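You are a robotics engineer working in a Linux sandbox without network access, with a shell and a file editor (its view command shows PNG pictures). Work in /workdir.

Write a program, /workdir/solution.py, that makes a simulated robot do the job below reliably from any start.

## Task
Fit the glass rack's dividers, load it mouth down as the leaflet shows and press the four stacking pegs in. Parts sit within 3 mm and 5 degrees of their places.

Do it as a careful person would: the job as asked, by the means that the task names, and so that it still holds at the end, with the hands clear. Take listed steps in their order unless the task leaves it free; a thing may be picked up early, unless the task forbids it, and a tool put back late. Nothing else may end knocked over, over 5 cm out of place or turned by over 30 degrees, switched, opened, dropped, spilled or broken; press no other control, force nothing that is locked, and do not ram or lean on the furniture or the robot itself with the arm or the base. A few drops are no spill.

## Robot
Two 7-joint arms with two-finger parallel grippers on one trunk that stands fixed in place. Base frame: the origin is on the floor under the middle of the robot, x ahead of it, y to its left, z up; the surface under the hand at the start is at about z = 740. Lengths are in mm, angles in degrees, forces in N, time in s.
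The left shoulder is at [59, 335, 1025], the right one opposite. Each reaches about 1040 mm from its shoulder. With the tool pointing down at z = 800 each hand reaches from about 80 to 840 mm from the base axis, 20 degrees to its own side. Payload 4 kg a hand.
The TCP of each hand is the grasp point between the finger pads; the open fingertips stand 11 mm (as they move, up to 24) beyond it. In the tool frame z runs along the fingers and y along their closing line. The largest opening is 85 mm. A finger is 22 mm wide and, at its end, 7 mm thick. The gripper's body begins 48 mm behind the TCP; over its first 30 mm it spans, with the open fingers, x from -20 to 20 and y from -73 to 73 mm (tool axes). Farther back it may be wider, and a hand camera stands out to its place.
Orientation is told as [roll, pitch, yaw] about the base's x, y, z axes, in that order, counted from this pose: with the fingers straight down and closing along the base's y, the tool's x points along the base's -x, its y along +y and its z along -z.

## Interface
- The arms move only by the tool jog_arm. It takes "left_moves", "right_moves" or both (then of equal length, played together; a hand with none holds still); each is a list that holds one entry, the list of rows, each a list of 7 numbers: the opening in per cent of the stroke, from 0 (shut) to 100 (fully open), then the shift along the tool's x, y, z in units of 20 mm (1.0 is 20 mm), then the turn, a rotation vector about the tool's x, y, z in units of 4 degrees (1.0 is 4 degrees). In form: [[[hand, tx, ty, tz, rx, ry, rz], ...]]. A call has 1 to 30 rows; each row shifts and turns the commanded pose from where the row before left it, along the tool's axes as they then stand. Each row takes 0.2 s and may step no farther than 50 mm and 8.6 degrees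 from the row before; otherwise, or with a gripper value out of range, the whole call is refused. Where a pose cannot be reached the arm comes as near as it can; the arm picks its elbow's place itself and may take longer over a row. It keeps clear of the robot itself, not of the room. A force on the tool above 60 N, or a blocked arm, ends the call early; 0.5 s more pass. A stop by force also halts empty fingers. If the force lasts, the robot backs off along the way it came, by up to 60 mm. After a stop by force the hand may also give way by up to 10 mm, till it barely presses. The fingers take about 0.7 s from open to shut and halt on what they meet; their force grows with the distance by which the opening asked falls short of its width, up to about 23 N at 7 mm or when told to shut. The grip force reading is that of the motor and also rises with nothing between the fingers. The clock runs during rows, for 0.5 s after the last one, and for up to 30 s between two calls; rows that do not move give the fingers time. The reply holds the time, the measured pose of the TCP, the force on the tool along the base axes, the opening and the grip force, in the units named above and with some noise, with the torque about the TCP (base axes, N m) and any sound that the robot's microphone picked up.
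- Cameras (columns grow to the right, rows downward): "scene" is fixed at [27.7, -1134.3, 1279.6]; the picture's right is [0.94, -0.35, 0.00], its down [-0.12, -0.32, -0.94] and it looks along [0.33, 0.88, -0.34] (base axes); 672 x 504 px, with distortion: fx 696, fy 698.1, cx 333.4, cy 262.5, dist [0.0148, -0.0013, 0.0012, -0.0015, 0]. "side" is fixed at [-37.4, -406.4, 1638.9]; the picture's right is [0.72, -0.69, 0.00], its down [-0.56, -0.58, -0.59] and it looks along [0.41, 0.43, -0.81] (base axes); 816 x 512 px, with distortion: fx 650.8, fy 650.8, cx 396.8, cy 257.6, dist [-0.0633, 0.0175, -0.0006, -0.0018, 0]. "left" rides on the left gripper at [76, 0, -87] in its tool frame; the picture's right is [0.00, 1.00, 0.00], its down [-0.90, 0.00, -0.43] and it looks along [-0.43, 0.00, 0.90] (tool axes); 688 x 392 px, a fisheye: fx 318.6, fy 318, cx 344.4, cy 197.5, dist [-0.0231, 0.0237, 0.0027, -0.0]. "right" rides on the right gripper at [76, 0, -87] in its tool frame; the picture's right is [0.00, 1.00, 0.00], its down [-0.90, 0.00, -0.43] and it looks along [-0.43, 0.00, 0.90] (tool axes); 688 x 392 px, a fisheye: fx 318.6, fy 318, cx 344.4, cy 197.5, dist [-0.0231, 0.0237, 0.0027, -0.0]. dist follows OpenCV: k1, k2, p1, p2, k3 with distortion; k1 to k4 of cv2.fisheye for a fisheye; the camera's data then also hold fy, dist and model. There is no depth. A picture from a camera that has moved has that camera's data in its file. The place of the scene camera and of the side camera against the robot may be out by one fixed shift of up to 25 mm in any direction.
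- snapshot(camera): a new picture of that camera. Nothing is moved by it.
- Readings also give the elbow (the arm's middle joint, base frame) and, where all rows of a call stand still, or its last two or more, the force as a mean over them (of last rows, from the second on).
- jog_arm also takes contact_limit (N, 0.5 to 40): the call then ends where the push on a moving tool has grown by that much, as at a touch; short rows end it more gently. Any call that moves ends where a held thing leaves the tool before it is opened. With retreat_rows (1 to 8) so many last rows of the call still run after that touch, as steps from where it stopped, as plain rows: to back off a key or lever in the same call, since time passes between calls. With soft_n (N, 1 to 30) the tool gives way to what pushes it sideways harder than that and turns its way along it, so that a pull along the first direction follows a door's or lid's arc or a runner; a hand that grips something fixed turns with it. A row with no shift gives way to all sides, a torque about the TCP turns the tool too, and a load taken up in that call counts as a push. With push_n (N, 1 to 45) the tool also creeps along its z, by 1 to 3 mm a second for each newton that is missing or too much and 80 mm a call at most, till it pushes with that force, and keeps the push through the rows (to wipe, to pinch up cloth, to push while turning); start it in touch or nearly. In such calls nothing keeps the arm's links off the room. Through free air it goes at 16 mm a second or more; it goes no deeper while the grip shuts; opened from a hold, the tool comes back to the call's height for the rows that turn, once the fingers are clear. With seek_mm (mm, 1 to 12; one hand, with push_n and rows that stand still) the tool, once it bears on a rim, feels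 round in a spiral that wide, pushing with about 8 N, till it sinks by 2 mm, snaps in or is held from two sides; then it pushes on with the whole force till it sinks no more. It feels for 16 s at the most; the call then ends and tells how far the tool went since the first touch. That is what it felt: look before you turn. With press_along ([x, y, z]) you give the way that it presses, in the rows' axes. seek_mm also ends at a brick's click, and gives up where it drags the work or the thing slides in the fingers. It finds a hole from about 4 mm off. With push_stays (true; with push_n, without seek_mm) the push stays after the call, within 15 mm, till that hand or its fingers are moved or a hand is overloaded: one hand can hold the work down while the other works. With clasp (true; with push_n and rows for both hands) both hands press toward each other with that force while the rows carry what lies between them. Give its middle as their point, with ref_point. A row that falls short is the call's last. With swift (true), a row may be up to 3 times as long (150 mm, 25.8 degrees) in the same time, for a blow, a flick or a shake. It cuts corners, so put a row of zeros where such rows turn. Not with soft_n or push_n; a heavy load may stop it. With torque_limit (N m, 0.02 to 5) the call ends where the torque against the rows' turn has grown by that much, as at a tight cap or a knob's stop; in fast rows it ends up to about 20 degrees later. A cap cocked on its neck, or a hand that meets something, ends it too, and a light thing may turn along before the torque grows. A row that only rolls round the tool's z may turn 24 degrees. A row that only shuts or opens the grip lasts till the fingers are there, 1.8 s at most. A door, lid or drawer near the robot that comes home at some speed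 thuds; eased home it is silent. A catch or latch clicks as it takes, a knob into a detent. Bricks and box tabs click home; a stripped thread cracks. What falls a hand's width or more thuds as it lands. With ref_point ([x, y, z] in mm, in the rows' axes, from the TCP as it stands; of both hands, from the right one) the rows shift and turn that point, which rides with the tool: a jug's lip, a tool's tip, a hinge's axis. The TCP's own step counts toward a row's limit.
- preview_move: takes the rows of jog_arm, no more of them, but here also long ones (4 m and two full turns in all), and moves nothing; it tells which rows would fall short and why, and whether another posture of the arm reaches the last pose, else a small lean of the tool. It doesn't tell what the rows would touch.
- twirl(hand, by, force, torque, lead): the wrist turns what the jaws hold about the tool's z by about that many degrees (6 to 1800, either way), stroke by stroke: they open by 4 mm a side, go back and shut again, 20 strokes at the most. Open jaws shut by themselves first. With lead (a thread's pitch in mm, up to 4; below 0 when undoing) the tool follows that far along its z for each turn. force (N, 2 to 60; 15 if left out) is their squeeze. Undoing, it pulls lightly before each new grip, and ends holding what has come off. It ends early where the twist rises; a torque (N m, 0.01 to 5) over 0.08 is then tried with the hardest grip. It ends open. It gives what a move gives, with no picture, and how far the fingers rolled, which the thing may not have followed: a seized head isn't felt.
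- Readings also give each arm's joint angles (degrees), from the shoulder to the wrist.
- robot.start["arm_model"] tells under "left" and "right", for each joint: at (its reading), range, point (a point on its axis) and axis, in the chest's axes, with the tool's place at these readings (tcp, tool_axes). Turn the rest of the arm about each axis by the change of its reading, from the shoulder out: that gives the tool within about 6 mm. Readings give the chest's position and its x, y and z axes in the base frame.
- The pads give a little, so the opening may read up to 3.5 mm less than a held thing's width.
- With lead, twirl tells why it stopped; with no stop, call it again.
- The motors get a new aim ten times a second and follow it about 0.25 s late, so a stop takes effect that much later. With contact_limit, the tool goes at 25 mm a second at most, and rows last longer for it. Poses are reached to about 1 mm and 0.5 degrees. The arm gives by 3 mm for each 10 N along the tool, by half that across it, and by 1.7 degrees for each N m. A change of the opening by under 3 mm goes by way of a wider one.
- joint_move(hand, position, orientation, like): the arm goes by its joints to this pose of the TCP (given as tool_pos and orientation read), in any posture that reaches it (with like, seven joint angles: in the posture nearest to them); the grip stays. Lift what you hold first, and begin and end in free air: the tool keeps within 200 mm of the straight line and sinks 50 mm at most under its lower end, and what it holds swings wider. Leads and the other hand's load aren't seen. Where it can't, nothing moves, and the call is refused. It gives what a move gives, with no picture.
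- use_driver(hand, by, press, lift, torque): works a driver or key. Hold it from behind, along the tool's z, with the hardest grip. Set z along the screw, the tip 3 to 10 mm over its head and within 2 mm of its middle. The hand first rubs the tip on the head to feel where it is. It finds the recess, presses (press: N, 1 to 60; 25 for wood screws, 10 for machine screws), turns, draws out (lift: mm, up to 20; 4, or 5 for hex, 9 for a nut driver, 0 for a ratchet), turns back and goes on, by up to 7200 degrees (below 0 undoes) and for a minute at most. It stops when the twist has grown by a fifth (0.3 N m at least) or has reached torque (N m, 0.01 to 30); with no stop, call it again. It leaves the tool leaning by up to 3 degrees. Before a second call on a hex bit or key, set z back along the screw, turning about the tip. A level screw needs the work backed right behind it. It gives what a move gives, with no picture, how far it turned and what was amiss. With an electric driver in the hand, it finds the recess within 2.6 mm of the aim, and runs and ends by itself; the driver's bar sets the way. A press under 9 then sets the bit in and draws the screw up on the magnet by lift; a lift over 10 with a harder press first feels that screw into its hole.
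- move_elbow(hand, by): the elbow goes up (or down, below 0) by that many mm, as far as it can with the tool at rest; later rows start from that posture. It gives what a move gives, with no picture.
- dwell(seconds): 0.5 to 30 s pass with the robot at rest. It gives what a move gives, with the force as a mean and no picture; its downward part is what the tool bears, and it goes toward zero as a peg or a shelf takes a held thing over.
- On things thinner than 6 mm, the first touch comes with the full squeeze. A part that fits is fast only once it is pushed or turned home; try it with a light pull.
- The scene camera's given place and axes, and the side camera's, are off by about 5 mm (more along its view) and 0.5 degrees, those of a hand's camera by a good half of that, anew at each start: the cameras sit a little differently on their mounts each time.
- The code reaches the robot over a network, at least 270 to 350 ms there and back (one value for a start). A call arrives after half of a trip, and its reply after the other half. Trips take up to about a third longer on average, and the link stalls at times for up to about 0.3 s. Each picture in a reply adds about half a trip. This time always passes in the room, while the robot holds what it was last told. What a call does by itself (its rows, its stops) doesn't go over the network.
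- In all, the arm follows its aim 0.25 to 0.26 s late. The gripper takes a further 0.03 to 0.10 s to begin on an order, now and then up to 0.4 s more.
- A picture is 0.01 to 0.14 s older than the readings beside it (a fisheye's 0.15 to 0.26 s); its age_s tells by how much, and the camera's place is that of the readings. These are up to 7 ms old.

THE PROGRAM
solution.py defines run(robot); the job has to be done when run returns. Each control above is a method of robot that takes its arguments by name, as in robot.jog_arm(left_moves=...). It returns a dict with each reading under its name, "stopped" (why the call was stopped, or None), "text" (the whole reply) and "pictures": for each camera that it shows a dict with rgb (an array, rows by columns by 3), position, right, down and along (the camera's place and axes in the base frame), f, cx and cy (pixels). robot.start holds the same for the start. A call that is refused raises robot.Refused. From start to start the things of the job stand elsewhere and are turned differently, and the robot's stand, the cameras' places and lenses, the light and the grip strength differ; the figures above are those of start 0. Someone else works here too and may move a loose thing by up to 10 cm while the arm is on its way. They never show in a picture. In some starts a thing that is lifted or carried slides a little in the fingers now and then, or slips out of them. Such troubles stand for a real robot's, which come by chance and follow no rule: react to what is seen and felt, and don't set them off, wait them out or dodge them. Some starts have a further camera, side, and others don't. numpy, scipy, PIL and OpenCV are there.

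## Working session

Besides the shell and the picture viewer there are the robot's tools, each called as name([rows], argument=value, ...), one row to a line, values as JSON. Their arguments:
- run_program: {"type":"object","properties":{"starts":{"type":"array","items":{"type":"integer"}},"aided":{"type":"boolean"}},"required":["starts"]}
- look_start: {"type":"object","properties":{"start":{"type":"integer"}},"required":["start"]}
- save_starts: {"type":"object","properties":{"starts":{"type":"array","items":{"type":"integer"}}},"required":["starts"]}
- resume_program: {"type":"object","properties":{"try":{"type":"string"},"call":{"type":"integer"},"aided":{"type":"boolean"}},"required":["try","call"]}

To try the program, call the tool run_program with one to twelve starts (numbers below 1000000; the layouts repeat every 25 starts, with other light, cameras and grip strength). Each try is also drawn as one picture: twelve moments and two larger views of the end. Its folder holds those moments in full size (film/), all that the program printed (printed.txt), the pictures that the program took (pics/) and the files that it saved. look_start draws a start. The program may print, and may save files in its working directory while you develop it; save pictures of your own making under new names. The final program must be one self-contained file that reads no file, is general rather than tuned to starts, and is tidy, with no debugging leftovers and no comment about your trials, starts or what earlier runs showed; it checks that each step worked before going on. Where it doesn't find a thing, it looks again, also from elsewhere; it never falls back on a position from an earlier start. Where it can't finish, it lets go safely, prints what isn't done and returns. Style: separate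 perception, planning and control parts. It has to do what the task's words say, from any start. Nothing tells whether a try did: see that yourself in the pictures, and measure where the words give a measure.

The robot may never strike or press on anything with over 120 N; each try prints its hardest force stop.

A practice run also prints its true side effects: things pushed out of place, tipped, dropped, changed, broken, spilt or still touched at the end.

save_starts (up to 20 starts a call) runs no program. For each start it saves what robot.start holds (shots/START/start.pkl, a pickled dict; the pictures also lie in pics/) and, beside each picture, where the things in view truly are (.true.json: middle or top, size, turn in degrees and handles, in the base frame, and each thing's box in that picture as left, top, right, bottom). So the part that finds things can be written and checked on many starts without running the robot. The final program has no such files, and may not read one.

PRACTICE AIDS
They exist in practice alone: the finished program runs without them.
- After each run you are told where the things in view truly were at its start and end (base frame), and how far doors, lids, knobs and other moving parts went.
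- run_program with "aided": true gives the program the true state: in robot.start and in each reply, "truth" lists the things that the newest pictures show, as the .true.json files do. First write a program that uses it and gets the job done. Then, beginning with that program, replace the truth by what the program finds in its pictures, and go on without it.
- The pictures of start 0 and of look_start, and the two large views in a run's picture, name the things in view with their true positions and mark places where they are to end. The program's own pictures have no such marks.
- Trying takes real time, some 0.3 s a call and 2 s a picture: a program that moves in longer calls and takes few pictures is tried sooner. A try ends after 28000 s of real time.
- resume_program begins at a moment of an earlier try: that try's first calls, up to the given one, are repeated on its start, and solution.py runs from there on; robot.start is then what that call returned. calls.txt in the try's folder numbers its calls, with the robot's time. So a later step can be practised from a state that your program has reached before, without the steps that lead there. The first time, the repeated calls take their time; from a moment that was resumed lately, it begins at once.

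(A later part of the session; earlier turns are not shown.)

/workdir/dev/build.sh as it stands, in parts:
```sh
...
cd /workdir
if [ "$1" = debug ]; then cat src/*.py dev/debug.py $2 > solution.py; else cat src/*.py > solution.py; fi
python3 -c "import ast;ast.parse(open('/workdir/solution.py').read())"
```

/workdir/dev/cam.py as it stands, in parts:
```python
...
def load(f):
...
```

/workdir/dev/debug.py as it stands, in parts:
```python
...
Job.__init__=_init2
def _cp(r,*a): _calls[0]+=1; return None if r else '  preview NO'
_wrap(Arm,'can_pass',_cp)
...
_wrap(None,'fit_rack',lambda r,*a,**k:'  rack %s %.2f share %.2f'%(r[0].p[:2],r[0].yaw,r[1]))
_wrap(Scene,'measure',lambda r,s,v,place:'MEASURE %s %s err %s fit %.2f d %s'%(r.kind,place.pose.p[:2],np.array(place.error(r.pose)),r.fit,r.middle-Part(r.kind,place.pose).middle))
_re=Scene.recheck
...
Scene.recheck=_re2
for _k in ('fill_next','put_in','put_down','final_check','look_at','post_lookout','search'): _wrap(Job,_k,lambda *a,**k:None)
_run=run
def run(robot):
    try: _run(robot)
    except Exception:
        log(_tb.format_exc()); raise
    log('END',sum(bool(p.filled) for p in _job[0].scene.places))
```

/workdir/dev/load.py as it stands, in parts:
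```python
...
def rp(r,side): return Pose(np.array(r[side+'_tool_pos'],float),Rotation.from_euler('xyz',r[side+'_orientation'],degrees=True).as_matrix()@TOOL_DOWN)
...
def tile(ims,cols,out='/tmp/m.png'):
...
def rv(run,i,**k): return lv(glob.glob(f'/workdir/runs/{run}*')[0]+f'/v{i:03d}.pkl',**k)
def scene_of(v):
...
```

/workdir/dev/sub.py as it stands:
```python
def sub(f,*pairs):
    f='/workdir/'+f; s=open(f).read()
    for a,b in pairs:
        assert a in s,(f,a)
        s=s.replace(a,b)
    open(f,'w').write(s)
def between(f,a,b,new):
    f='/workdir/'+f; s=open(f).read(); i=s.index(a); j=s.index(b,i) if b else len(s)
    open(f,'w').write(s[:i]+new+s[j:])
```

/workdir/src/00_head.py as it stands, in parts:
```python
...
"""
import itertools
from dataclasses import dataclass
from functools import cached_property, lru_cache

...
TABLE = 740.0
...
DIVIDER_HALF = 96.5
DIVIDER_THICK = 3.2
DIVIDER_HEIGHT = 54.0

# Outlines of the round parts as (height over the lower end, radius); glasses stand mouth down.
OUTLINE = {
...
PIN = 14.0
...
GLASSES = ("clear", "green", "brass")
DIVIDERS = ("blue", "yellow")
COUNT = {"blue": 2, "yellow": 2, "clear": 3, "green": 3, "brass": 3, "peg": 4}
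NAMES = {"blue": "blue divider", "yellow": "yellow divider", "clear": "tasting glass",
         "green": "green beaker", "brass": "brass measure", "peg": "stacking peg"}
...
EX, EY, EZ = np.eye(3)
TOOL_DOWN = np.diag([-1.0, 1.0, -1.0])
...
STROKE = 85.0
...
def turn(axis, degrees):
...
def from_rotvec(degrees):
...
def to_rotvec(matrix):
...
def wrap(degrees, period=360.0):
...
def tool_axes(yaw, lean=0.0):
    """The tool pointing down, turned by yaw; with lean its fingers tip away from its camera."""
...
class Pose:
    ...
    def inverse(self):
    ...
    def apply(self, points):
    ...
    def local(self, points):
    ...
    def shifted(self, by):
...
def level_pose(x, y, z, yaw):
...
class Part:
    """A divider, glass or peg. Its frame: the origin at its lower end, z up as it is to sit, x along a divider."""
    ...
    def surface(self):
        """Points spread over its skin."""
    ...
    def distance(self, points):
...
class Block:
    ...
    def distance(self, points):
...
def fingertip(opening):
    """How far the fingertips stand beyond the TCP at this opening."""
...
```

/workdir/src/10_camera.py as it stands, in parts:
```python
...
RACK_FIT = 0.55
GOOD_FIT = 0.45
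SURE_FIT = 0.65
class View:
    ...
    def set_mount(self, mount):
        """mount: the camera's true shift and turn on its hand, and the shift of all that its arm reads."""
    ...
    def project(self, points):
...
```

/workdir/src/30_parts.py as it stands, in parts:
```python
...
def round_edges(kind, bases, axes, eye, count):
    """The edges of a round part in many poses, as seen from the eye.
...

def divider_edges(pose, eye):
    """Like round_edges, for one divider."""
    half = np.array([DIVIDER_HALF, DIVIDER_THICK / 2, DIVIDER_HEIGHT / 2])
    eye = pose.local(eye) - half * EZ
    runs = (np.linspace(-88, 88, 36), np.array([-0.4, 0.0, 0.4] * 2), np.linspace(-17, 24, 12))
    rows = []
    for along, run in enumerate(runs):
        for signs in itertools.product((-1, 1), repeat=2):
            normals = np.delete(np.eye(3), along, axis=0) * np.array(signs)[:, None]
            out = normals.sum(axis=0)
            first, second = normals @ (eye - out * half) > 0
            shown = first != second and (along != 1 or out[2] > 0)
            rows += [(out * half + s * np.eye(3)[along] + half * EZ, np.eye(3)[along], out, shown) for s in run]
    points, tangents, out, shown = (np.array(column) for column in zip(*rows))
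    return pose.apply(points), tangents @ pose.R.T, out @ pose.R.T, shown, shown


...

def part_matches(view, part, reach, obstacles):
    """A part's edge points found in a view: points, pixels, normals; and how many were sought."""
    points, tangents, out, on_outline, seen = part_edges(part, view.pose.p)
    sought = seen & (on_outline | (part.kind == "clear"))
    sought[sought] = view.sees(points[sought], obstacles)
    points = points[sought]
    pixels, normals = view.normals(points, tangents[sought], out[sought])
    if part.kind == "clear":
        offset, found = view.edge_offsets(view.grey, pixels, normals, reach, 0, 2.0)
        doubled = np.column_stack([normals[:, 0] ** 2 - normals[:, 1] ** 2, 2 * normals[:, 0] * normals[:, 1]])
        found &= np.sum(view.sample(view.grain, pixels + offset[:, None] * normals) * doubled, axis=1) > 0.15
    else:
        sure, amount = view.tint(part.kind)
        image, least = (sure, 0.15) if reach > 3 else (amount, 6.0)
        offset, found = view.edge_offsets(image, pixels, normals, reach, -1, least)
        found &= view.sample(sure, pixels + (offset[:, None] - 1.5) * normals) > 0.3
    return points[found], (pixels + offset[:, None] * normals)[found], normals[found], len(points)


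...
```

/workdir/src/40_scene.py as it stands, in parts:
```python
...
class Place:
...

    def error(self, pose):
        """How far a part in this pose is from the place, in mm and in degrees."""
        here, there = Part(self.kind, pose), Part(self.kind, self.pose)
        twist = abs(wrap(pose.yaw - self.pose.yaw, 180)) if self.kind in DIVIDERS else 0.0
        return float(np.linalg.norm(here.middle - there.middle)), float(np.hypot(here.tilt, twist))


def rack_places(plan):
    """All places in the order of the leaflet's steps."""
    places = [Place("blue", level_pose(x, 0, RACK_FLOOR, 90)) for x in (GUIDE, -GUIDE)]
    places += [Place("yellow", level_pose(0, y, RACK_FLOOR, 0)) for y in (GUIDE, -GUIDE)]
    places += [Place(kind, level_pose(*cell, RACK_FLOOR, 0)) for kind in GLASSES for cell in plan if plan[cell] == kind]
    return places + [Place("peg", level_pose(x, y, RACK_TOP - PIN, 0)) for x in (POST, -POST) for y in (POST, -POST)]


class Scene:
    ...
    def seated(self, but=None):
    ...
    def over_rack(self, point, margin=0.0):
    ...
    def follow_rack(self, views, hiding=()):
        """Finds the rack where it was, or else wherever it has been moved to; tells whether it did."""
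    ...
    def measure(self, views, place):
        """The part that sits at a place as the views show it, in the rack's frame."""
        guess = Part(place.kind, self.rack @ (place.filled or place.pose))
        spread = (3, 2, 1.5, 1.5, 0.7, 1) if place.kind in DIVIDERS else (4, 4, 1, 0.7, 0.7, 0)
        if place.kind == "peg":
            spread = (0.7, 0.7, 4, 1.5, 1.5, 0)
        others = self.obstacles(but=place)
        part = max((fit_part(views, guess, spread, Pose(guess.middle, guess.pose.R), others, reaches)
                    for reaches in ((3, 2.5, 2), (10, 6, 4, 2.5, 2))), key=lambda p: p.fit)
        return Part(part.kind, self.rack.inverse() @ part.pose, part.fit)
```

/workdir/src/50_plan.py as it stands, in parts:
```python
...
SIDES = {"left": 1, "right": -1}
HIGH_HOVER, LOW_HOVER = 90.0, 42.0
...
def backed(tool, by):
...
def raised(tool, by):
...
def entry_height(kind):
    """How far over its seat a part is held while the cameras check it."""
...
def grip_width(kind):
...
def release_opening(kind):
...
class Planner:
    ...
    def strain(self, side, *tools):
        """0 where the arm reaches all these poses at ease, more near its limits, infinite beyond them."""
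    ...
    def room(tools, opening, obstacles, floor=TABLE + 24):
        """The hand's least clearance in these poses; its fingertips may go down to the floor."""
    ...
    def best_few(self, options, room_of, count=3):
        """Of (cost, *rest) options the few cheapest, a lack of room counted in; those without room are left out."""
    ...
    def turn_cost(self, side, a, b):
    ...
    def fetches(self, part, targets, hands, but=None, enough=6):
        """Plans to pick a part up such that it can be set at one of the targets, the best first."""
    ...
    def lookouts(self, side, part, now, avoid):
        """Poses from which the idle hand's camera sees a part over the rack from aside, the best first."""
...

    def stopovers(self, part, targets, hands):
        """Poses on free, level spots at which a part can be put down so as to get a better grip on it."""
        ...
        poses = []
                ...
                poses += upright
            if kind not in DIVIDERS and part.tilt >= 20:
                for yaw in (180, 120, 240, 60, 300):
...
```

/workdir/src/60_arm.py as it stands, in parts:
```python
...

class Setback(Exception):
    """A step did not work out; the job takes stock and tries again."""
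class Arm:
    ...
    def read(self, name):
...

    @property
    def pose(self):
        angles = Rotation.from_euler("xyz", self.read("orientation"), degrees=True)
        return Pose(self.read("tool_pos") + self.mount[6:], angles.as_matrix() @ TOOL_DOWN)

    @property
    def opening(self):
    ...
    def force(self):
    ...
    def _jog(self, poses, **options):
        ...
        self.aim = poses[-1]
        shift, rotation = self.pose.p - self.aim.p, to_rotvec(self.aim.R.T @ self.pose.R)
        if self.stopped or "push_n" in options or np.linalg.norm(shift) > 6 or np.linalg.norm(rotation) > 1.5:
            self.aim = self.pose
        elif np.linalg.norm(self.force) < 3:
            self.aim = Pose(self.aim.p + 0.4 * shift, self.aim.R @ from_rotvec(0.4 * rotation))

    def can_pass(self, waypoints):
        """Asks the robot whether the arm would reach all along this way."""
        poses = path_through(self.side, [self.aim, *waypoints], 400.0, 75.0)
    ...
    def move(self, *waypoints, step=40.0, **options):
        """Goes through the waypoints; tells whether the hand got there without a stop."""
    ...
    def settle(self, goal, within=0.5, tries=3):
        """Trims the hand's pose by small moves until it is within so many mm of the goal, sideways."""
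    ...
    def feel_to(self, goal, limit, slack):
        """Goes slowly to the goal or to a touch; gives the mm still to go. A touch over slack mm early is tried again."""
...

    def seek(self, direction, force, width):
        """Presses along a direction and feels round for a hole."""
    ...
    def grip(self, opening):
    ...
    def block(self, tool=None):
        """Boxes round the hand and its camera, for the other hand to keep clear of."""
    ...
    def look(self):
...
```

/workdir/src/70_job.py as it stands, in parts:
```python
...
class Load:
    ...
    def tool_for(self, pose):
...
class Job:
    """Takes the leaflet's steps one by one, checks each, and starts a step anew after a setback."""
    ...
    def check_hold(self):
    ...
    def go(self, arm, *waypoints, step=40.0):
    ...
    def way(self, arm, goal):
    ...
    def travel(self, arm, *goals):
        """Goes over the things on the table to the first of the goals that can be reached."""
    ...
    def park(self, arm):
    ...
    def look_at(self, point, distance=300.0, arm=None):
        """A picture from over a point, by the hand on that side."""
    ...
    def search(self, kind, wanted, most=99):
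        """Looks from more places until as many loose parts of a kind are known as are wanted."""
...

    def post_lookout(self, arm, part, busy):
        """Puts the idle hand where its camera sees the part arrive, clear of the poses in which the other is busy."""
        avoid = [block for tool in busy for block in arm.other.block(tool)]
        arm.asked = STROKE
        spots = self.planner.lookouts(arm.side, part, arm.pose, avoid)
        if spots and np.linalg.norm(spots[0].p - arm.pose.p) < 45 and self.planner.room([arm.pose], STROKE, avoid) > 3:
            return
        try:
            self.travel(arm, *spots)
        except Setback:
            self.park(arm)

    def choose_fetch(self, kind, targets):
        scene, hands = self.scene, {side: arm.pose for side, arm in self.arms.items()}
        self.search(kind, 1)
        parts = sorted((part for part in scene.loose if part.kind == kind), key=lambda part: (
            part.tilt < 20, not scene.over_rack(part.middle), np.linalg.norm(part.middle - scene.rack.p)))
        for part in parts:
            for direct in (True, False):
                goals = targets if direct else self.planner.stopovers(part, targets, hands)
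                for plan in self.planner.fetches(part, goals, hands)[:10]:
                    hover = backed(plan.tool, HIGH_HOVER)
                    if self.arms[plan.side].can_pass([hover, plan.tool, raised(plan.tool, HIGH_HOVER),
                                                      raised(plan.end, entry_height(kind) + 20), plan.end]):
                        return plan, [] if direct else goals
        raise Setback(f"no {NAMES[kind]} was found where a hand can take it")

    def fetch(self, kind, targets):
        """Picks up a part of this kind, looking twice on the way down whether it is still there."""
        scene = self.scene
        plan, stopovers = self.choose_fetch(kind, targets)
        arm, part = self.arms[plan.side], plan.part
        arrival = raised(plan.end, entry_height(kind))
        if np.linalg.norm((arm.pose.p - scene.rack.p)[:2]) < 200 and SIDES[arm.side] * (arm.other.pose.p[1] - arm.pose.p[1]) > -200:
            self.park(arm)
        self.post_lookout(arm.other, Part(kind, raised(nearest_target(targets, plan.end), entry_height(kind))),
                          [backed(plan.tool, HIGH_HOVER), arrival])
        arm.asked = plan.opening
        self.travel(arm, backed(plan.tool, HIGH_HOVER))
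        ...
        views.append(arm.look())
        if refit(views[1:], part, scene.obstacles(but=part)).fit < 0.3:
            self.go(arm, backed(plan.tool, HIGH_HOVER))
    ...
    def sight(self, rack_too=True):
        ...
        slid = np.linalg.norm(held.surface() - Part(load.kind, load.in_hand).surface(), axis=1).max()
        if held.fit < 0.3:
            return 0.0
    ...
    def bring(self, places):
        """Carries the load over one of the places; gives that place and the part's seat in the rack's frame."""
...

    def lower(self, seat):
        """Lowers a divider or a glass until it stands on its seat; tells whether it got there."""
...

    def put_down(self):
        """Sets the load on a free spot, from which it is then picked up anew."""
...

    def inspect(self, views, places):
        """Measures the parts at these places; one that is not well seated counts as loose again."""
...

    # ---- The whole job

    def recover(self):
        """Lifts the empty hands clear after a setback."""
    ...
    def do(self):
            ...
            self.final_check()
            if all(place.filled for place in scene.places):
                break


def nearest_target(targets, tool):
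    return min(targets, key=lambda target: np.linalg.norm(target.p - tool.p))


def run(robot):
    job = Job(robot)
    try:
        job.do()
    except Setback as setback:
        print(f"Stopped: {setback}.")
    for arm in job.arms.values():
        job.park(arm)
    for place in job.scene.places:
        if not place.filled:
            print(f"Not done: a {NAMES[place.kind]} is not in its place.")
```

View /tmp/m.png

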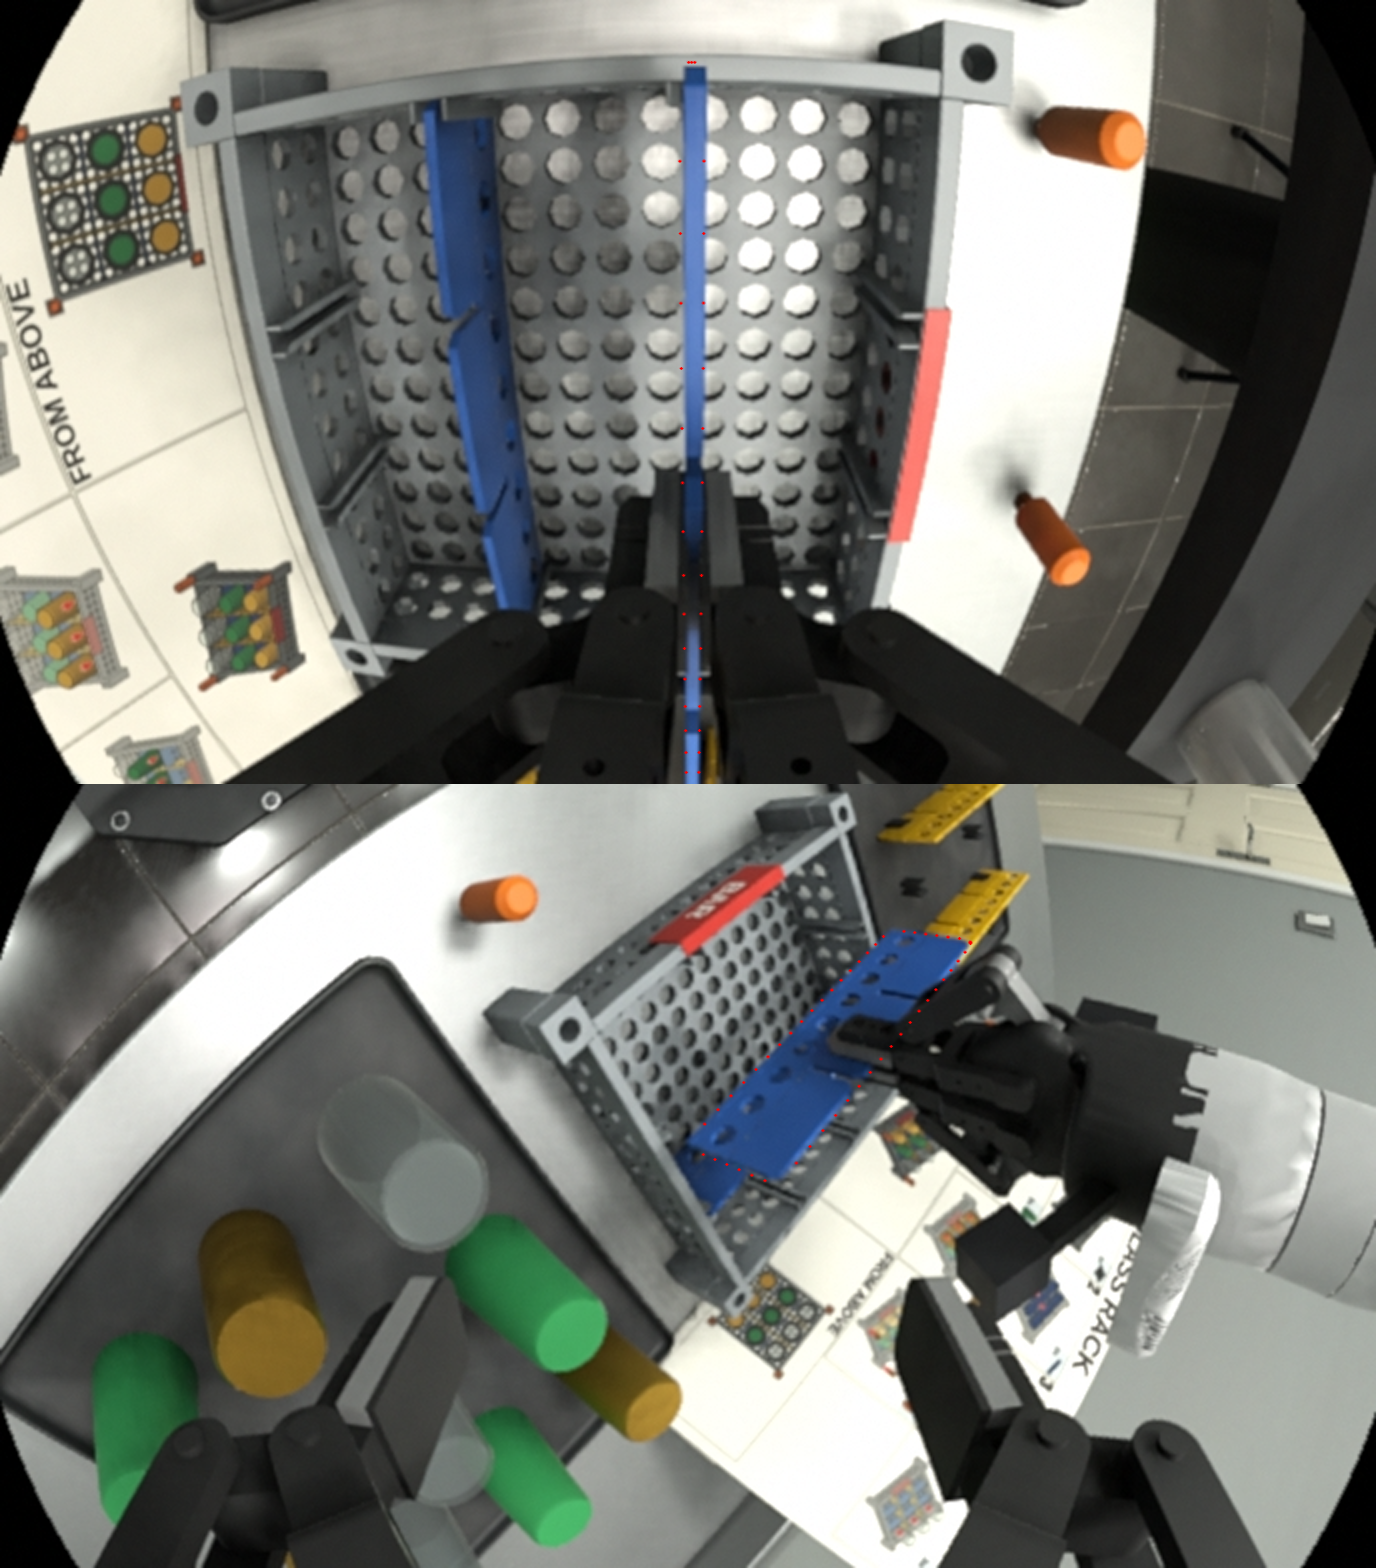

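```bash
cd /workdir; cat > /tmp/b.py <<'E'
exec(open('/workdir/dev/load.py').read())
ims=[]
def zoom(v,P,half=30,sc=7):
    u=v.project(np.array([P]))[0]; M=np.array([[sc,0,half*sc-u[0]*sc],[0,sc,half*sc-u[1]*sc]],float)
    return cv2.warpAffine(v.rgb[...,::-1].copy(),M,(2*half*sc,)*2,flags=cv2.INTER_CUBIC)
for i in (22,32,36):
    v=rv('009_start1',i); sc=scene_of(v)
    if not sc.load: print(i,'noload'); continue
    side,kind,ih=sc.load
    T=rp(v.r,side).shifted(v.r['mount' if v.r['side']==side else 'other_mount'][6:])
    part=Part(kind,T@ih)
    for s in (-1,1): ims.append(zoom(v,part.pose.apply([s*88,0,22])))
v=rv('009_start1',27); sc=scene_of(v)
for P in ([33,-97,55],[-33,-97,55],[97,-33,55],[-97,-33,55]): ims.append(zoom(v,sc.rack.apply(P)))
v=rv('009_start1',29)
ims.append(zoom(v,sc.rack.apply([-33,-97,55])))
tile(ims,3)
E
python3 /tmp/b.py
```

```text
36 noload
```

View /tmp/m.png

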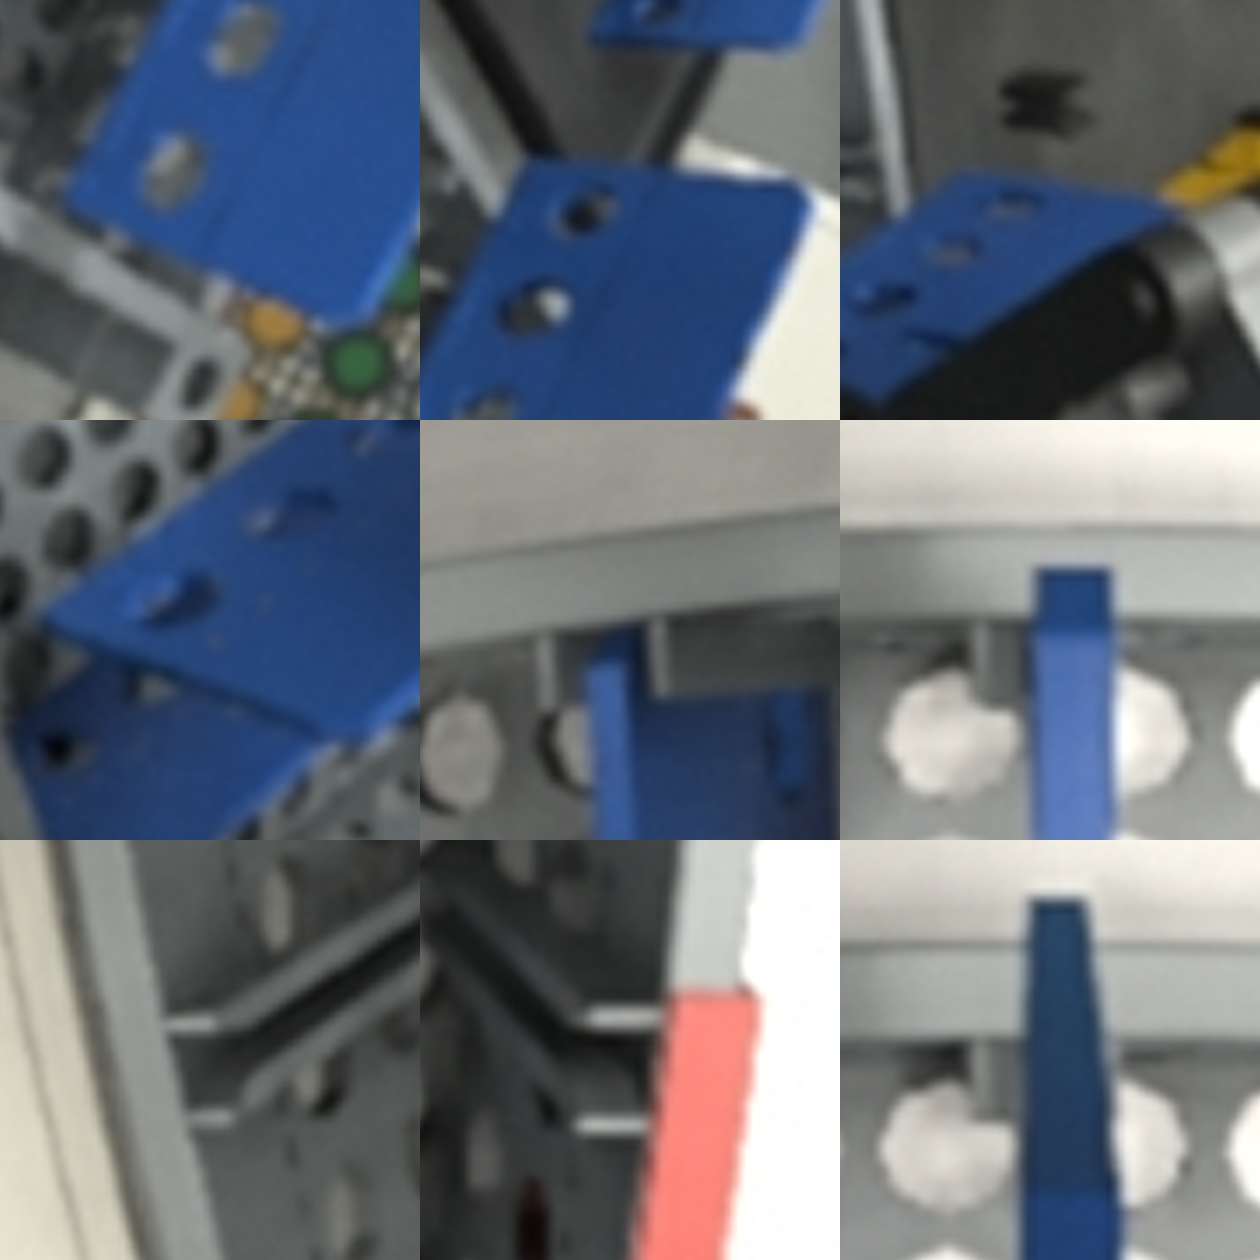

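```bash
cd /workdir; cat > /tmp/b.py <<'E'
exec(open('/workdir/dev/load.py').read())
v27=rv('009_start1',27); sc=scene_of(v27); mounts={'left':v27.r['mount'],'right':v27.r['other_mount']}
def rect(v,frame,z,half=14,s=10):
    u,w=np.meshgrid(np.arange(-half,half,1/s),np.arange(-half,half,1/s))
    P=frame.apply(np.stack([w,u,0*u+z],-1))
    im=cv2.remap(v.rgb[...,::-1].copy(),v.project(P).astype(np.float32),None,cv2.INTER_CUBIC)
    for k in (-4,0,4): cv2.line(im,((half+k)*s,0),((half+k)*s,25),(0,0,255),1); cv2.line(im,((half+k)*s,2*half*s-25),((half+k)*s,2*half*s),(0,0,255),1)
    cv2.line(im,(0,half*s),(25,half*s),(0,255,0),1)
    return im
ims=[]
for i in (4,5,21,27):
    v=rv('009_start1',i); v.set_mount(mounts[v.r['side']]); print(v.pose.p)
    for q,y in ((3,33),(3,-33),(0,-33),(2,33)):
        ims.append(rect(v,sc.rack@level_pose(0,0,0,90*q)@level_pose(97.5,y,0,0),60))
tile(ims,4)
E
python3 /tmp/b.py
```

```text
[ 485.91   -0.35 1020.64]
[372.34  -0.73 986.21]
[594.84 -90.8  956.54]
[527.83 -89.1  958.94]
```

View /tmp/m.png

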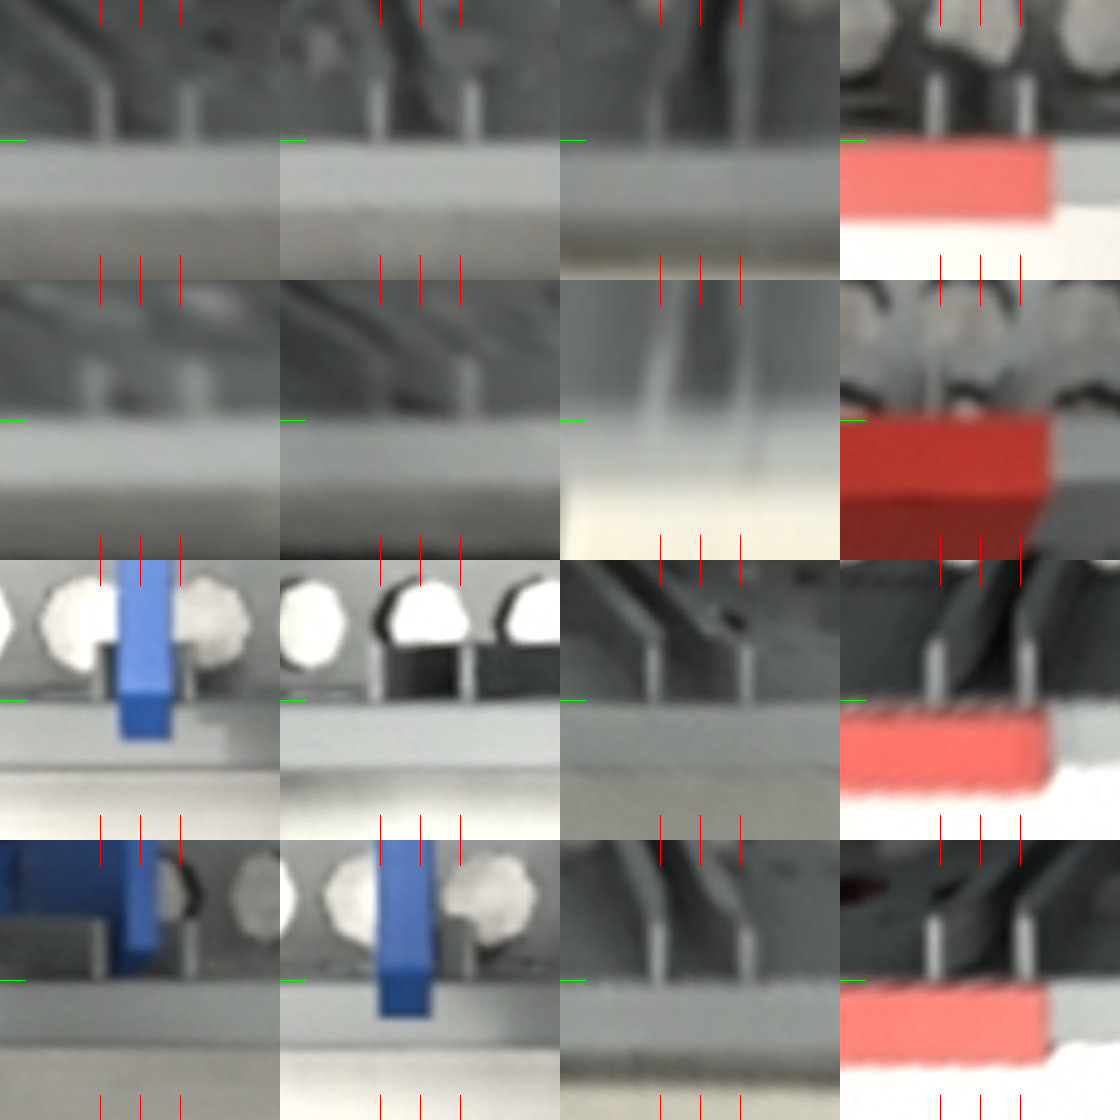

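```bash
cd /workdir/runs/009_start1; ls | grep -v '^v' ; sed -n '452,460p' calls.txt | cut -c1-600; python3 - <<'E'
import pickle
for i in (120,125):
    try:
        p,m=pickle.load(open('v%03d.pkl'%i,'rb')); print([k for k in m])
    except Exception as e: print(e)
E
grep -n 'stopped in row' log.txt | wc -l; grep -c 'n30' log.txt; sed -n '/PLAN right peg at \[ 547/,+28p' log.txt | cut -c1-250 | tail -16
```

```text
calls.txt
film
film.png
log.txt
pics
printed.txt
solution.py
452 733.1 s jog_arm
453 734.4 s jog_arm
454 736.1 s jog_arm
455 738.0 s jog_arm
456 739.5 s jog_arm
457 741.4 s jog_arm
458 743.7 s jog_arm
459 744.2 s preview_move
460 744.6 s preview_move
['stopped', 'time', 'left_tool_pos', 'left_orientation', 'left_ft_force', 'left_wrist_torque', 'left_grip_width', 'left_finger_force', 'left_joint angles', 'left_elbow', 'right_tool_pos', 'right_orientation', 'right_ft_force', 'right_wrist_torque', 'right_grip_width', 'right_finger_force', 'right_joint angles', 'right_elbow', "left joints allow a turn about the tool's z of", 'chest position', 'chest axes', 'side', 'mount', 'other_mount', 'scene']
[Errno 2] No such file or directory: 'v125.pkl'
17
4
  rack [560.4  -0.2] 0.19 share 0.84 (0.0s)
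  INHAND peg [ 0.3  0.3 50.2] ax[   3   -1 -100] yaw59.7 fit 0.62 (0.3s)
  slid 2.0 (0.4s)
     #422 r t690.2 n2 [452.3 104.8 855.5] e [ 0.8 -0.6  1. ] [   2.   -0. -105.] F [ 0.   0.2 -0.2] w 18.3   
     #423 r t691.5 n2 [451.1 106.  854. ] e [0.1 0.2 0.1] [   2.   -0. -105.] F [-0.8 -0.1 -0.1] w 18.3   
     #424 r t692.9 n2 [451.8 105.3 855.1] e [ 0.4 -0.   0.6] [   2.   -0. -105.] F [ 0.5  1.3 -0.7] w 18.3   
     #425 r t694.1 n2 [451.  106.1 853.8] e [-0.2  0.7 -0.3] [   2.   -0. -105.] F [-0.1 -0.2 -0.9] w 18.3   
     #426 r t695.4 n2 [451.8 104.9 854.7] e [ 0.2 -0.1 -0. ] [   2.   -0. -105.] F [-0.3 -0.8  0.3] w 18.3   
     #427 r t697.1 n4 [450.8 106.  847.2] e [-0.5  0.5  2.7] [   2.   -1. -105.] F [-0.1  0.9 -3.2] w 18.3 {'contact_limit': 4.0} stopped in row 4 (right hand): the force on the tool changed by as much as was asked; the commanded pose now l 
     #428 r t699.0 n5 [451.  107.  840.5] e [ 0.2  1.  11. ] [   2.   -1. -105.] F [-3.  -3.3 13.2] w 18.9 {'contact_limit': 20.0}  {'heard': 'snap'}
     #429 r t700.7 n4 [451.3 108.2 834.1] e [0.5 2.2 4.6] [   3.   -1. -105.] F [-3.7 -2.1 18.7] w 18.9 {'contact_limit': 20.0}  
     #430 r t702.6 n2 [451.2 108.2 834.3] e [0.4 2.2 4.8] [   3.   -1. -105.] F [-0.2 -0.7 -0.2] w 29.7   
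     #431 r t704.9 n7 [451.2 104.8 911. ] e [  0.2  -2.1 -10.4] [   2.   -0. -105.] F [ 0.6  0.2 -0.5] w 29.7   
!! SETBACK in put_in : the right hand did not get where it was sent
  preview NO (0.0s)
  preview NO (0.0s)
```

```bash
cd /workdir
cat > /tmp/b.py <<'E'
exec(open('/workdir/dev/load.py').read())
ims=[]
def zoom(v,P,half=30,sc=6):
    u=v.project(np.array([P]))[0]; M=np.array([[sc,0,half*sc-u[0]*sc],[0,sc,half*sc-u[1]*sc]],float)
    return cv2.warpAffine(v.rgb[...,::-1].copy(),M,(2*half*sc,)*2,flags=cv2.INTER_CUBIC)
for i in range(37,47):
    v=rv('009_start1',i); sc=scene_of(v)
    if not sc.load: continue
    side,kind,ih=sc.load
    T=rp(v.r,side).shifted(v.r['mount' if v.r['side']==side else 'other_mount'][6:])
    part=Part(kind,T@ih)
    if v.r['side']==side: ims.append(zoom(v,part.pose.apply([90*np.sign(part.pose.local(v.pose.p)[0]),0,54])))
    else:
        for s in (-1,1): ims.append(zoom(v,part.pose.apply([s*82,0,27]),45,4))
tile(ims,3)
E
python3 /tmp/b.py
```

```text
(no output)
```

View /tmp/m.png

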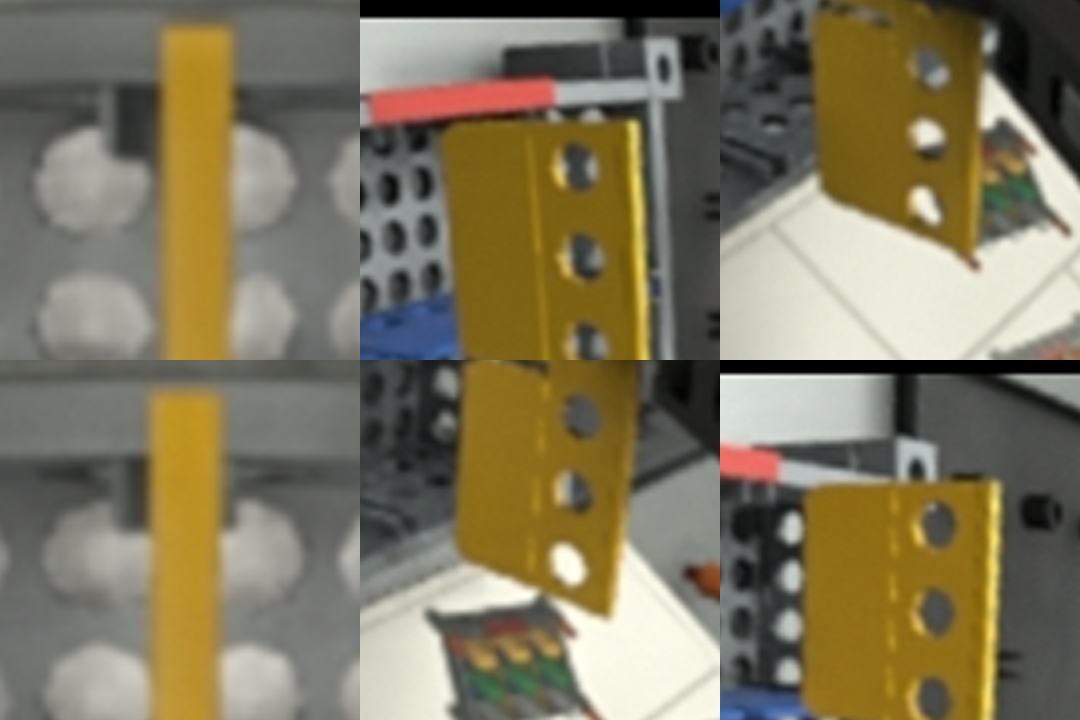

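```bash
cd /workdir; cat > /tmp/e.py <<'E'
exec(open('/workdir/dev/sub.py').read())
sub('src/00_head.py',("DIVIDER_HEIGHT = 54.0\n","DIVIDER_HEIGHT = 54.0\nDIVIDER_CHAMFER = 2.8\n"),
 ("[palm]\n\n\n\n","[palm]\n\n\n"))
between('src/30_parts.py','def divider_edges','def part_matches','''def divider_edges(kind, pose, eye):
    """Like round_edges, for one divider. The corners on its slotted side are chamfered."""
    half = np.array([DIVIDER_HALF, DIVIDER_THICK / 2, DIVIDER_HEIGHT / 2])
    eye = pose.local(eye) - half * EZ
    runs = (np.linspace(-88, 88, 36), np.array([-0.4, 0.0, 0.4] * 3), np.linspace(-22, 22, 12))
    rows = []
    for along, run in enumerate(runs):
        for signs in itertools.product((-1, 1), repeat=2):
            normals = np.delete(np.eye(3), along, axis=0) * np.array(signs)[:, None]
            out = normals.sum(axis=0)
            first, second = normals @ (eye - out * half) > 0
            shown = first != second and (along != 1 or out[2] > 0)
            corner = out * half
            if along == 1 and (out[2] > 0) == (kind == "blue"):
                corner -= DIVIDER_CHAMFER * normals[int(out @ (eye - corner) > 0) ^ int(first)]
            rows += [(corner + s * np.eye(3)[along] + half * EZ, np.eye(3)[along], out, shown) for s in run]
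    points, tangents, out, shown = (np.array(column) for column in zip(*rows))
    return pose.apply(points), tangents @ pose.R.T, out @ pose.R.T, shown, shown


def part_edges(part, eye):
    if part.kind in DIVIDERS:
        return divider_edges(part.kind, part.pose, eye)
    return [a[0] for a in round_edges(part.kind, part.pose.p[None], part.axis, eye, 90 if part.kind == "peg" else 56)]


''')
between('src/60_arm.py','        shift, rotation = self.pose.p - self.aim.p','    def can_pass','''        shift, rotation = self.pose.p - self.aim.p, to_rotvec(self.aim.R.T @ self.pose.R)
        astray = np.linalg.norm(shift) > 6 or np.linalg.norm(rotation) > 1.5
        if self.stopped or "push_n" in options or (astray and not self.pressing):
            self.aim = self.pose
        elif not self.pressing:
            self.aim = Pose(self.aim.p + 0.4 * shift, self.aim.R @ from_rotvec(0.4 * rotation))

''')
sub('src/60_arm.py',('''    @property
    def stopped(self):''','''    @property
    def pressing(self):
        return np.linalg.norm(self.force) > 3

    @property
    def stopped(self):'''),
('''    def seek(self''','''    def press(self, force, most):
        """Presses straight down until the force is reached or the hand has sunk by most mm, then eases off."""
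        start, sounds = self.pose.p[2], ""
        for _ in range(3):
            missing, left = force - self.force[2], most - (start - self.pose.p[2])
            if missing < 3 or left < 0.5:
                break
            self.move(raised(self.aim, -missing / ARM_SPRING - min(left, 8)), step=5.0, contact_limit=float(missing))
            sounds += self.heard
            if self.stopped:
                break
        self.ease()
        return sounds

    def ease(self):
        """Takes the push off whatever the hand presses on."""
        if self.pressing:
            self.move(self.pose, step=10.0)

    def seek(self'''),
('''class Setback''','''ARM_SPRING = 1.2


class Setback'''))
E
python3 /tmp/e.py
```

```text
(no output)
```

```bash
cd /workdir; cat > /tmp/e.py <<'E'
exec(open('/workdir/dev/sub.py').read())
J='src/70_job.py'
between(J,'    def post_lookout','        arm.asked = plan.opening','''    def post_lookout(self, arm, part, busy):
        """Puts the idle hand where its camera sees the part arrive, clear of the poses in which the other is busy."""
        avoid = [block for tool in busy for block in arm.other.block(tool)]
        arm.asked = STROKE
        spots = self.planner.lookouts(arm.side, part, arm.pose, avoid)
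        if (any(np.linalg.norm(spot.p - arm.pose.p) < 45 for spot in spots)
                and self.planner.room([arm.pose], STROKE, avoid) > 3):
            return
        if spots and not self.load and not self.way(arm, spots[0]):
            self.park(arm.other)
        try:
            self.travel(arm, *spots)
        except Setback:
            self.park(arm)

    def choose_fetch(self, kind, targets):
        """The best plan that the arm can follow, with the other hand posted for it; and its stopovers, if it needs one."""
        scene, hands = self.scene, {side: arm.pose for side, arm in self.arms.items()}
        self.search(kind, 1)
        parts = sorted((part for part in scene.loose if part.kind == kind), key=lambda part: (
            part.tilt < 20, not scene.over_rack(part.middle), np.linalg.norm(part.middle - scene.rack.p)))
        for part, direct in itertools.product(parts, (True, False)):
            goals = targets if direct else self.planner.stopovers(part, targets, hands)
            for plan in self.planner.fetches(part, goals, hands)[:10]:
                arm, hover = self.arms[plan.side], backed(plan.tool, HIGH_HOVER)
                arrival = raised(plan.end, entry_height(kind))
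                self.post_lookout(arm.other, Part(kind, arrival @ plan.grip.inverse()), [hover, plan.tool, arrival])
                if arm.can_pass([hover, plan.tool, raised(plan.tool, HIGH_HOVER), raised(arrival, 20), plan.end]):
                    return plan, [] if direct else goals
        raise Setback(f"no {NAMES[kind]} was found where a hand can take it")

    def fetch(self, kind, targets):
        """Picks up a part of this kind, looking twice on the way down whether it is still there."""
        scene = self.scene
        plan, stopovers = self.choose_fetch(kind, targets)
        arm, part = self.arms[plan.side], plan.part
''')
between(J,'    def lower(','    def put_down','''    def thread_in(self, seat):
        """Enters a divider one end first and sets that end against the wall, which leaves all the play to the other."""
        load, arm = self.load, self.load.arm
        first = -1 if seat.R[0, 0] > 0 else 1
        tools = [load.tool_for(seat @ Pose(np.array([first * shift, 0, DIVIDER_HEIGHT - depth]), turn(EY, first * tilt)))
                 for depth, shift, tilt in ((-12, -2.2, 3.5), (0, -2.2, 3.5), (0, 1.5, 3.5), (10, 1.5, 1.5), (18, 0, 0))]
        self.go(arm, tools[0])
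        arm.settle(tools[0], within=0.7, tries=2)
        return arm.move(*tools[1:], step=4.0, contact_limit=10.0)

    def lower(self, seat):
        """Lowers a divider or a glass until it stands on its seat; tells whether it got there."""
        load, arm = self.load, self.load.arm
        tool, divider = load.tool_for(seat), load.kind in DIVIDERS
        if divider:
            self.thread_in(seat)
        else:
            self.go(arm, raised(tool, DIVIDER_HEIGHT + 7))
            arm.settle(raised(tool, DIVIDER_HEIGHT + 7), within=1.0)
        self.check_hold()
        left = arm.feel_to(raised(tool, 9), 10.0 if divider else 4.0, 3.0)
        self.check_hold()
        if left > 3:
            return False
        if not divider:
            arm.settle(raised(tool, 9), within=0.7)
        left = arm.feel_to(raised(tool, -4), 10.0 if divider else 3.0, 6.5)
        self.check_hold()
        return left < 9

    def press_in(self, seat):
        """Finds the post's hole with the peg's pin and presses it home; tells whether it went in."""
        arm, tool = self.load.arm, self.load.tool_for(seat)

        def sunk():
            self.check_hold()
            return PIN - (arm.pose.p[2] - tool.p[2])

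        self.go(arm, raised(tool, PIN + 4))
        arm.settle(raised(tool, PIN + 4))
        arm.feel_to(raised(tool, PIN - 6), 4.0, 8.0)
        if sunk() < 2.5:
            arm.seek(-EZ, 12.0, 3.0)
        if sunk() > 2.5:
            arm.press(PEG_PUSH, PIN + 4 - sunk())
        return sunk() > 6

    def let_go(self):
        load, self.load = self.load, None
        load.arm.ease()
        load.arm.grip(load.arm.opening + release_opening(load.kind) - grip_width(load.kind))
        self.last_seen = load.part
        self.go(load.arm, raised(load.arm.aim, 30), raised(load.arm.aim, HIGH_HOVER), step=20.0)

    def put_in(self, places):
        scene, arm, kind = self.scene, self.load.arm, self.load.kind
        place, seat = self.bring(places)
        if not (self.press_in if kind == "peg" else self.lower)(scene.rack @ seat):
            self.go(arm, raised(self.load.tool_for(scene.rack @ seat), entry_height(kind)), step=10.0)
            raise Setback(f"the {NAMES[kind]} met something on its way in")
        place.filled = place.pose
        self.let_go()
        self.inspect([arm.look(), arm.other.look()], [place])

''')
between(J,'    def inspect(','    # ---- The whole job','''    # ---- Checking

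    def closer_look(self, place):
        """Measures the part at a place from two more sides."""
        scene = self.scene
        part, views = Part(place.kind, scene.rack @ place.pose), []
        for arm in self.arms.values():
            self.post_lookout(arm, part, [])
            views.append(arm.look())
        views.append(self.look_at(part.middle, 220.0))
        scene.follow_rack(views)
        return scene.measure(views, place)

    def push_home(self, part):
        """Presses on a peg or on a divider's higher half with the shut fingertips."""
        tops = part.pose.apply([[x, 0, part.height] for x in ((-60, 60) if part.kind in DIVIDERS else (0,))])
        for side, tool in self.planner.pushes(part, tops[tops[:, 2].argmax()]):
            arm = self.arms[side]
            self.park(arm.other)
            if arm.can_pass([raised(tool, 40), tool]):
                arm.asked = 0
                self.travel(arm, raised(tool, 40))
                self.go(arm, raised(tool, 6), step=15.0)
                arm.settle(raised(tool, 6), within=1.0)
                arm.feel_to(raised(tool, -8), 3.0, 14.0)
                arm.press(PEG_PUSH + 8, PIN)
                return self.go(arm, raised(tool, HIGH_HOVER), step=20.0)

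    def inspect(self, views, places):
        """Measures the parts at these places and pushes home what stands proud. What sits amiss counts as loose."""
        scene = self.scene
        scene.follow_rack(views)
        for place, part in [(place, scene.measure(views, place)) for place in places]:
            if not place.holds(part):
                part = self.closer_look(place)
            for _ in range(2):
                if not place.holds(part) and place.stands_proud(part):
                    self.push_home(Part(part.kind, scene.rack @ part.pose))
                    part = self.closer_look(place)
            place.filled = part.pose if place.holds(part) else None
            if not place.filled and part.fit > FAINT_FIT:
                scene.loose.append(Part(part.kind, scene.rack @ part.pose, part.fit))

''')
between(J,'def nearest_target','def run','')
between(J,'def run',None,'''def run(robot):
    job = Job(robot)
    try:
        job.do()
    except Setback as setback:
        print(f"Stopped: {setback}.")
    job.stand_clear()
    for kind, count in COUNT.items():
        missing = count - sum(part.kind == kind for part in job.scene.seated())
        if missing:
            print(f"Not done: {missing} of {count} of the kind '{NAMES[kind]}' not seen in place.")
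''')
sub(J,('''            if all(place.filled for place in scene.places):
                break
''','''            if all(place.filled for place in scene.places):
                break

    def stand_clear(self):
        """Puts down what is still held and takes both hands away."""
        if self.load:
            with suppress(Setback):
                self.load.stopovers = self.planner.stopovers(self.load.part, None, None)
                self.put_down()
        if self.load:
            with suppress(Setback):
                self.load.arm.feel_to(raised(self.load.arm.pose, TABLE - self.load.part.surface()[:, 2].min()), 2.5, 999)
                self.let_go()
        self.recover()
        for arm in self.arms.values():
            with suppress(Setback):
                self.park(arm)
'''),
('held.fit < 0.3','held.fit < FAINT_FIT'),('.fit < 0.3:','.fit < FAINT_FIT:'))
sub('src/00_head.py',('import itertools\n','import itertools\nfrom contextlib import suppress\n'))
sub('src/10_camera.py',('GOOD_FIT = 0.45','FAINT_FIT = 0.3\nGOOD_FIT = 0.45'))
sub('src/60_arm.py',('ARM_SPRING = 1.2\n','ARM_SPRING = 1.2  # N for each mm that a pressing hand stays behind its aim\nPEG_PUSH = 20.0\n'))
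between('src/40_scene.py','    def error(','def rack_places','''    def error(self, part):
        """How far a part is off the place: sideways and upward in mm, and its turn in degrees."""
        shift = part.middle - Part(self.kind, self.pose).middle
        twist = wrap(part.pose.yaw - self.pose.yaw, 180) if self.kind in DIVIDERS else 0.0
        return np.hypot(*shift[:2]), shift[2], np.hypot(part.tilt, twist)

    def holds(self, part):
        aside, up, turned = self.error(part)
        return part.fit > FAINT_FIT and aside < 2.4 and up < (1.6 if self.kind == "peg" else 2.6) and turned < 3.5

    def stands_proud(self, part):
        aside, up, turned = self.error(part)
        return self.kind not in GLASSES and part.fit > FAINT_FIT and up > 1.0 and aside < 4 and turned < 12


''')
sub('src/40_scene.py',("spread = (3, 2, 1.5, 1.5, 0.7, 1) if","spread = (1, 1, 1.5, 0.3, 0.7, 0.7) if"))
sub('src/50_plan.py',('''    def stopovers(''','''    def pushes(self, part, point):
        """Sides and poses in which shut fingertips touch this point on a part's top, the best first."""
        options = []
        for side, yaw, lean in itertools.product(SIDES, range(0, 360, 15), (0, 15, -15)):
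            tool = backed(Pose(point, tool_axes(part.pose.yaw + yaw, lean)), fingertip(0))
            across = 30 * abs(tool.R[:, 0] @ part.pose.R[:, 0]) if part.kind in DIVIDERS else 0
            options.append((self.strain(side, tool, raised(tool, HIGH_HOVER)) + abs(lean) + across
                            + self.turn_cost(side, Pose(point, TOOL_DOWN), tool), side, tool))
        obstacles = [obstacle for obstacle in self.scene.obstacles() if obstacle.distance(point) > 8]
        found = self.best_few(options, lambda _, tool: self.room([raised(tool, by) for by in (-3, 30)], 0, obstacles), 6)
        return [option[1:] for option in found]

    def stopovers('''),
('''            if kind not in DIVIDERS and part.tilt >= 20:''','''            if kind not in DIVIDERS and part.tilt >= 20 and targets:'''))
sub('dev/debug.py',("np.array(place.error(r.pose))","np.array(place.error(r))"),
("def _cp(r,*a): _calls[0]+=1; return None if r else '  preview NO'","def _cp(r,*a): _calls[0]+=1; return None if r else '  preview NO '+a[0].side+' '+_pv[0]\n_pv=['']"),
("'post_lookout','search'","'post_lookout','search','push_home','closer_look'"),
("    try: _run(robot)\n","""    pm=robot.preview_move
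    def pv(**k):
        r=pm(**k); _pv[0]=r['text'][:300].replace('\\n',' '); return r
    robot.preview_move=pv
    try: _run(robot)
"""))
E
python3 /tmp/e.py; dev/build.sh debug; python3 /tmp/a.py 2>&1 | tail -20 | cut -c1-200
```

```text
0 8.2 g1.00 g1.00 g0.97 b0.88 b0.79 b0.78 b0.88 b0.82 y0.86 y0.79 p0.83 p0.80 p0.65 p0.81 c0.83 c0.79 c0.76
Traceback (most recent call last):
  File "/tmp/a.py", line 25, in <module>
    tg=nearest_target(T,r.end); oth='left' if r.side=='right' else 'right'
       ^^^^^^^^^^^^^^
NameError: name 'nearest_target' is not defined
```

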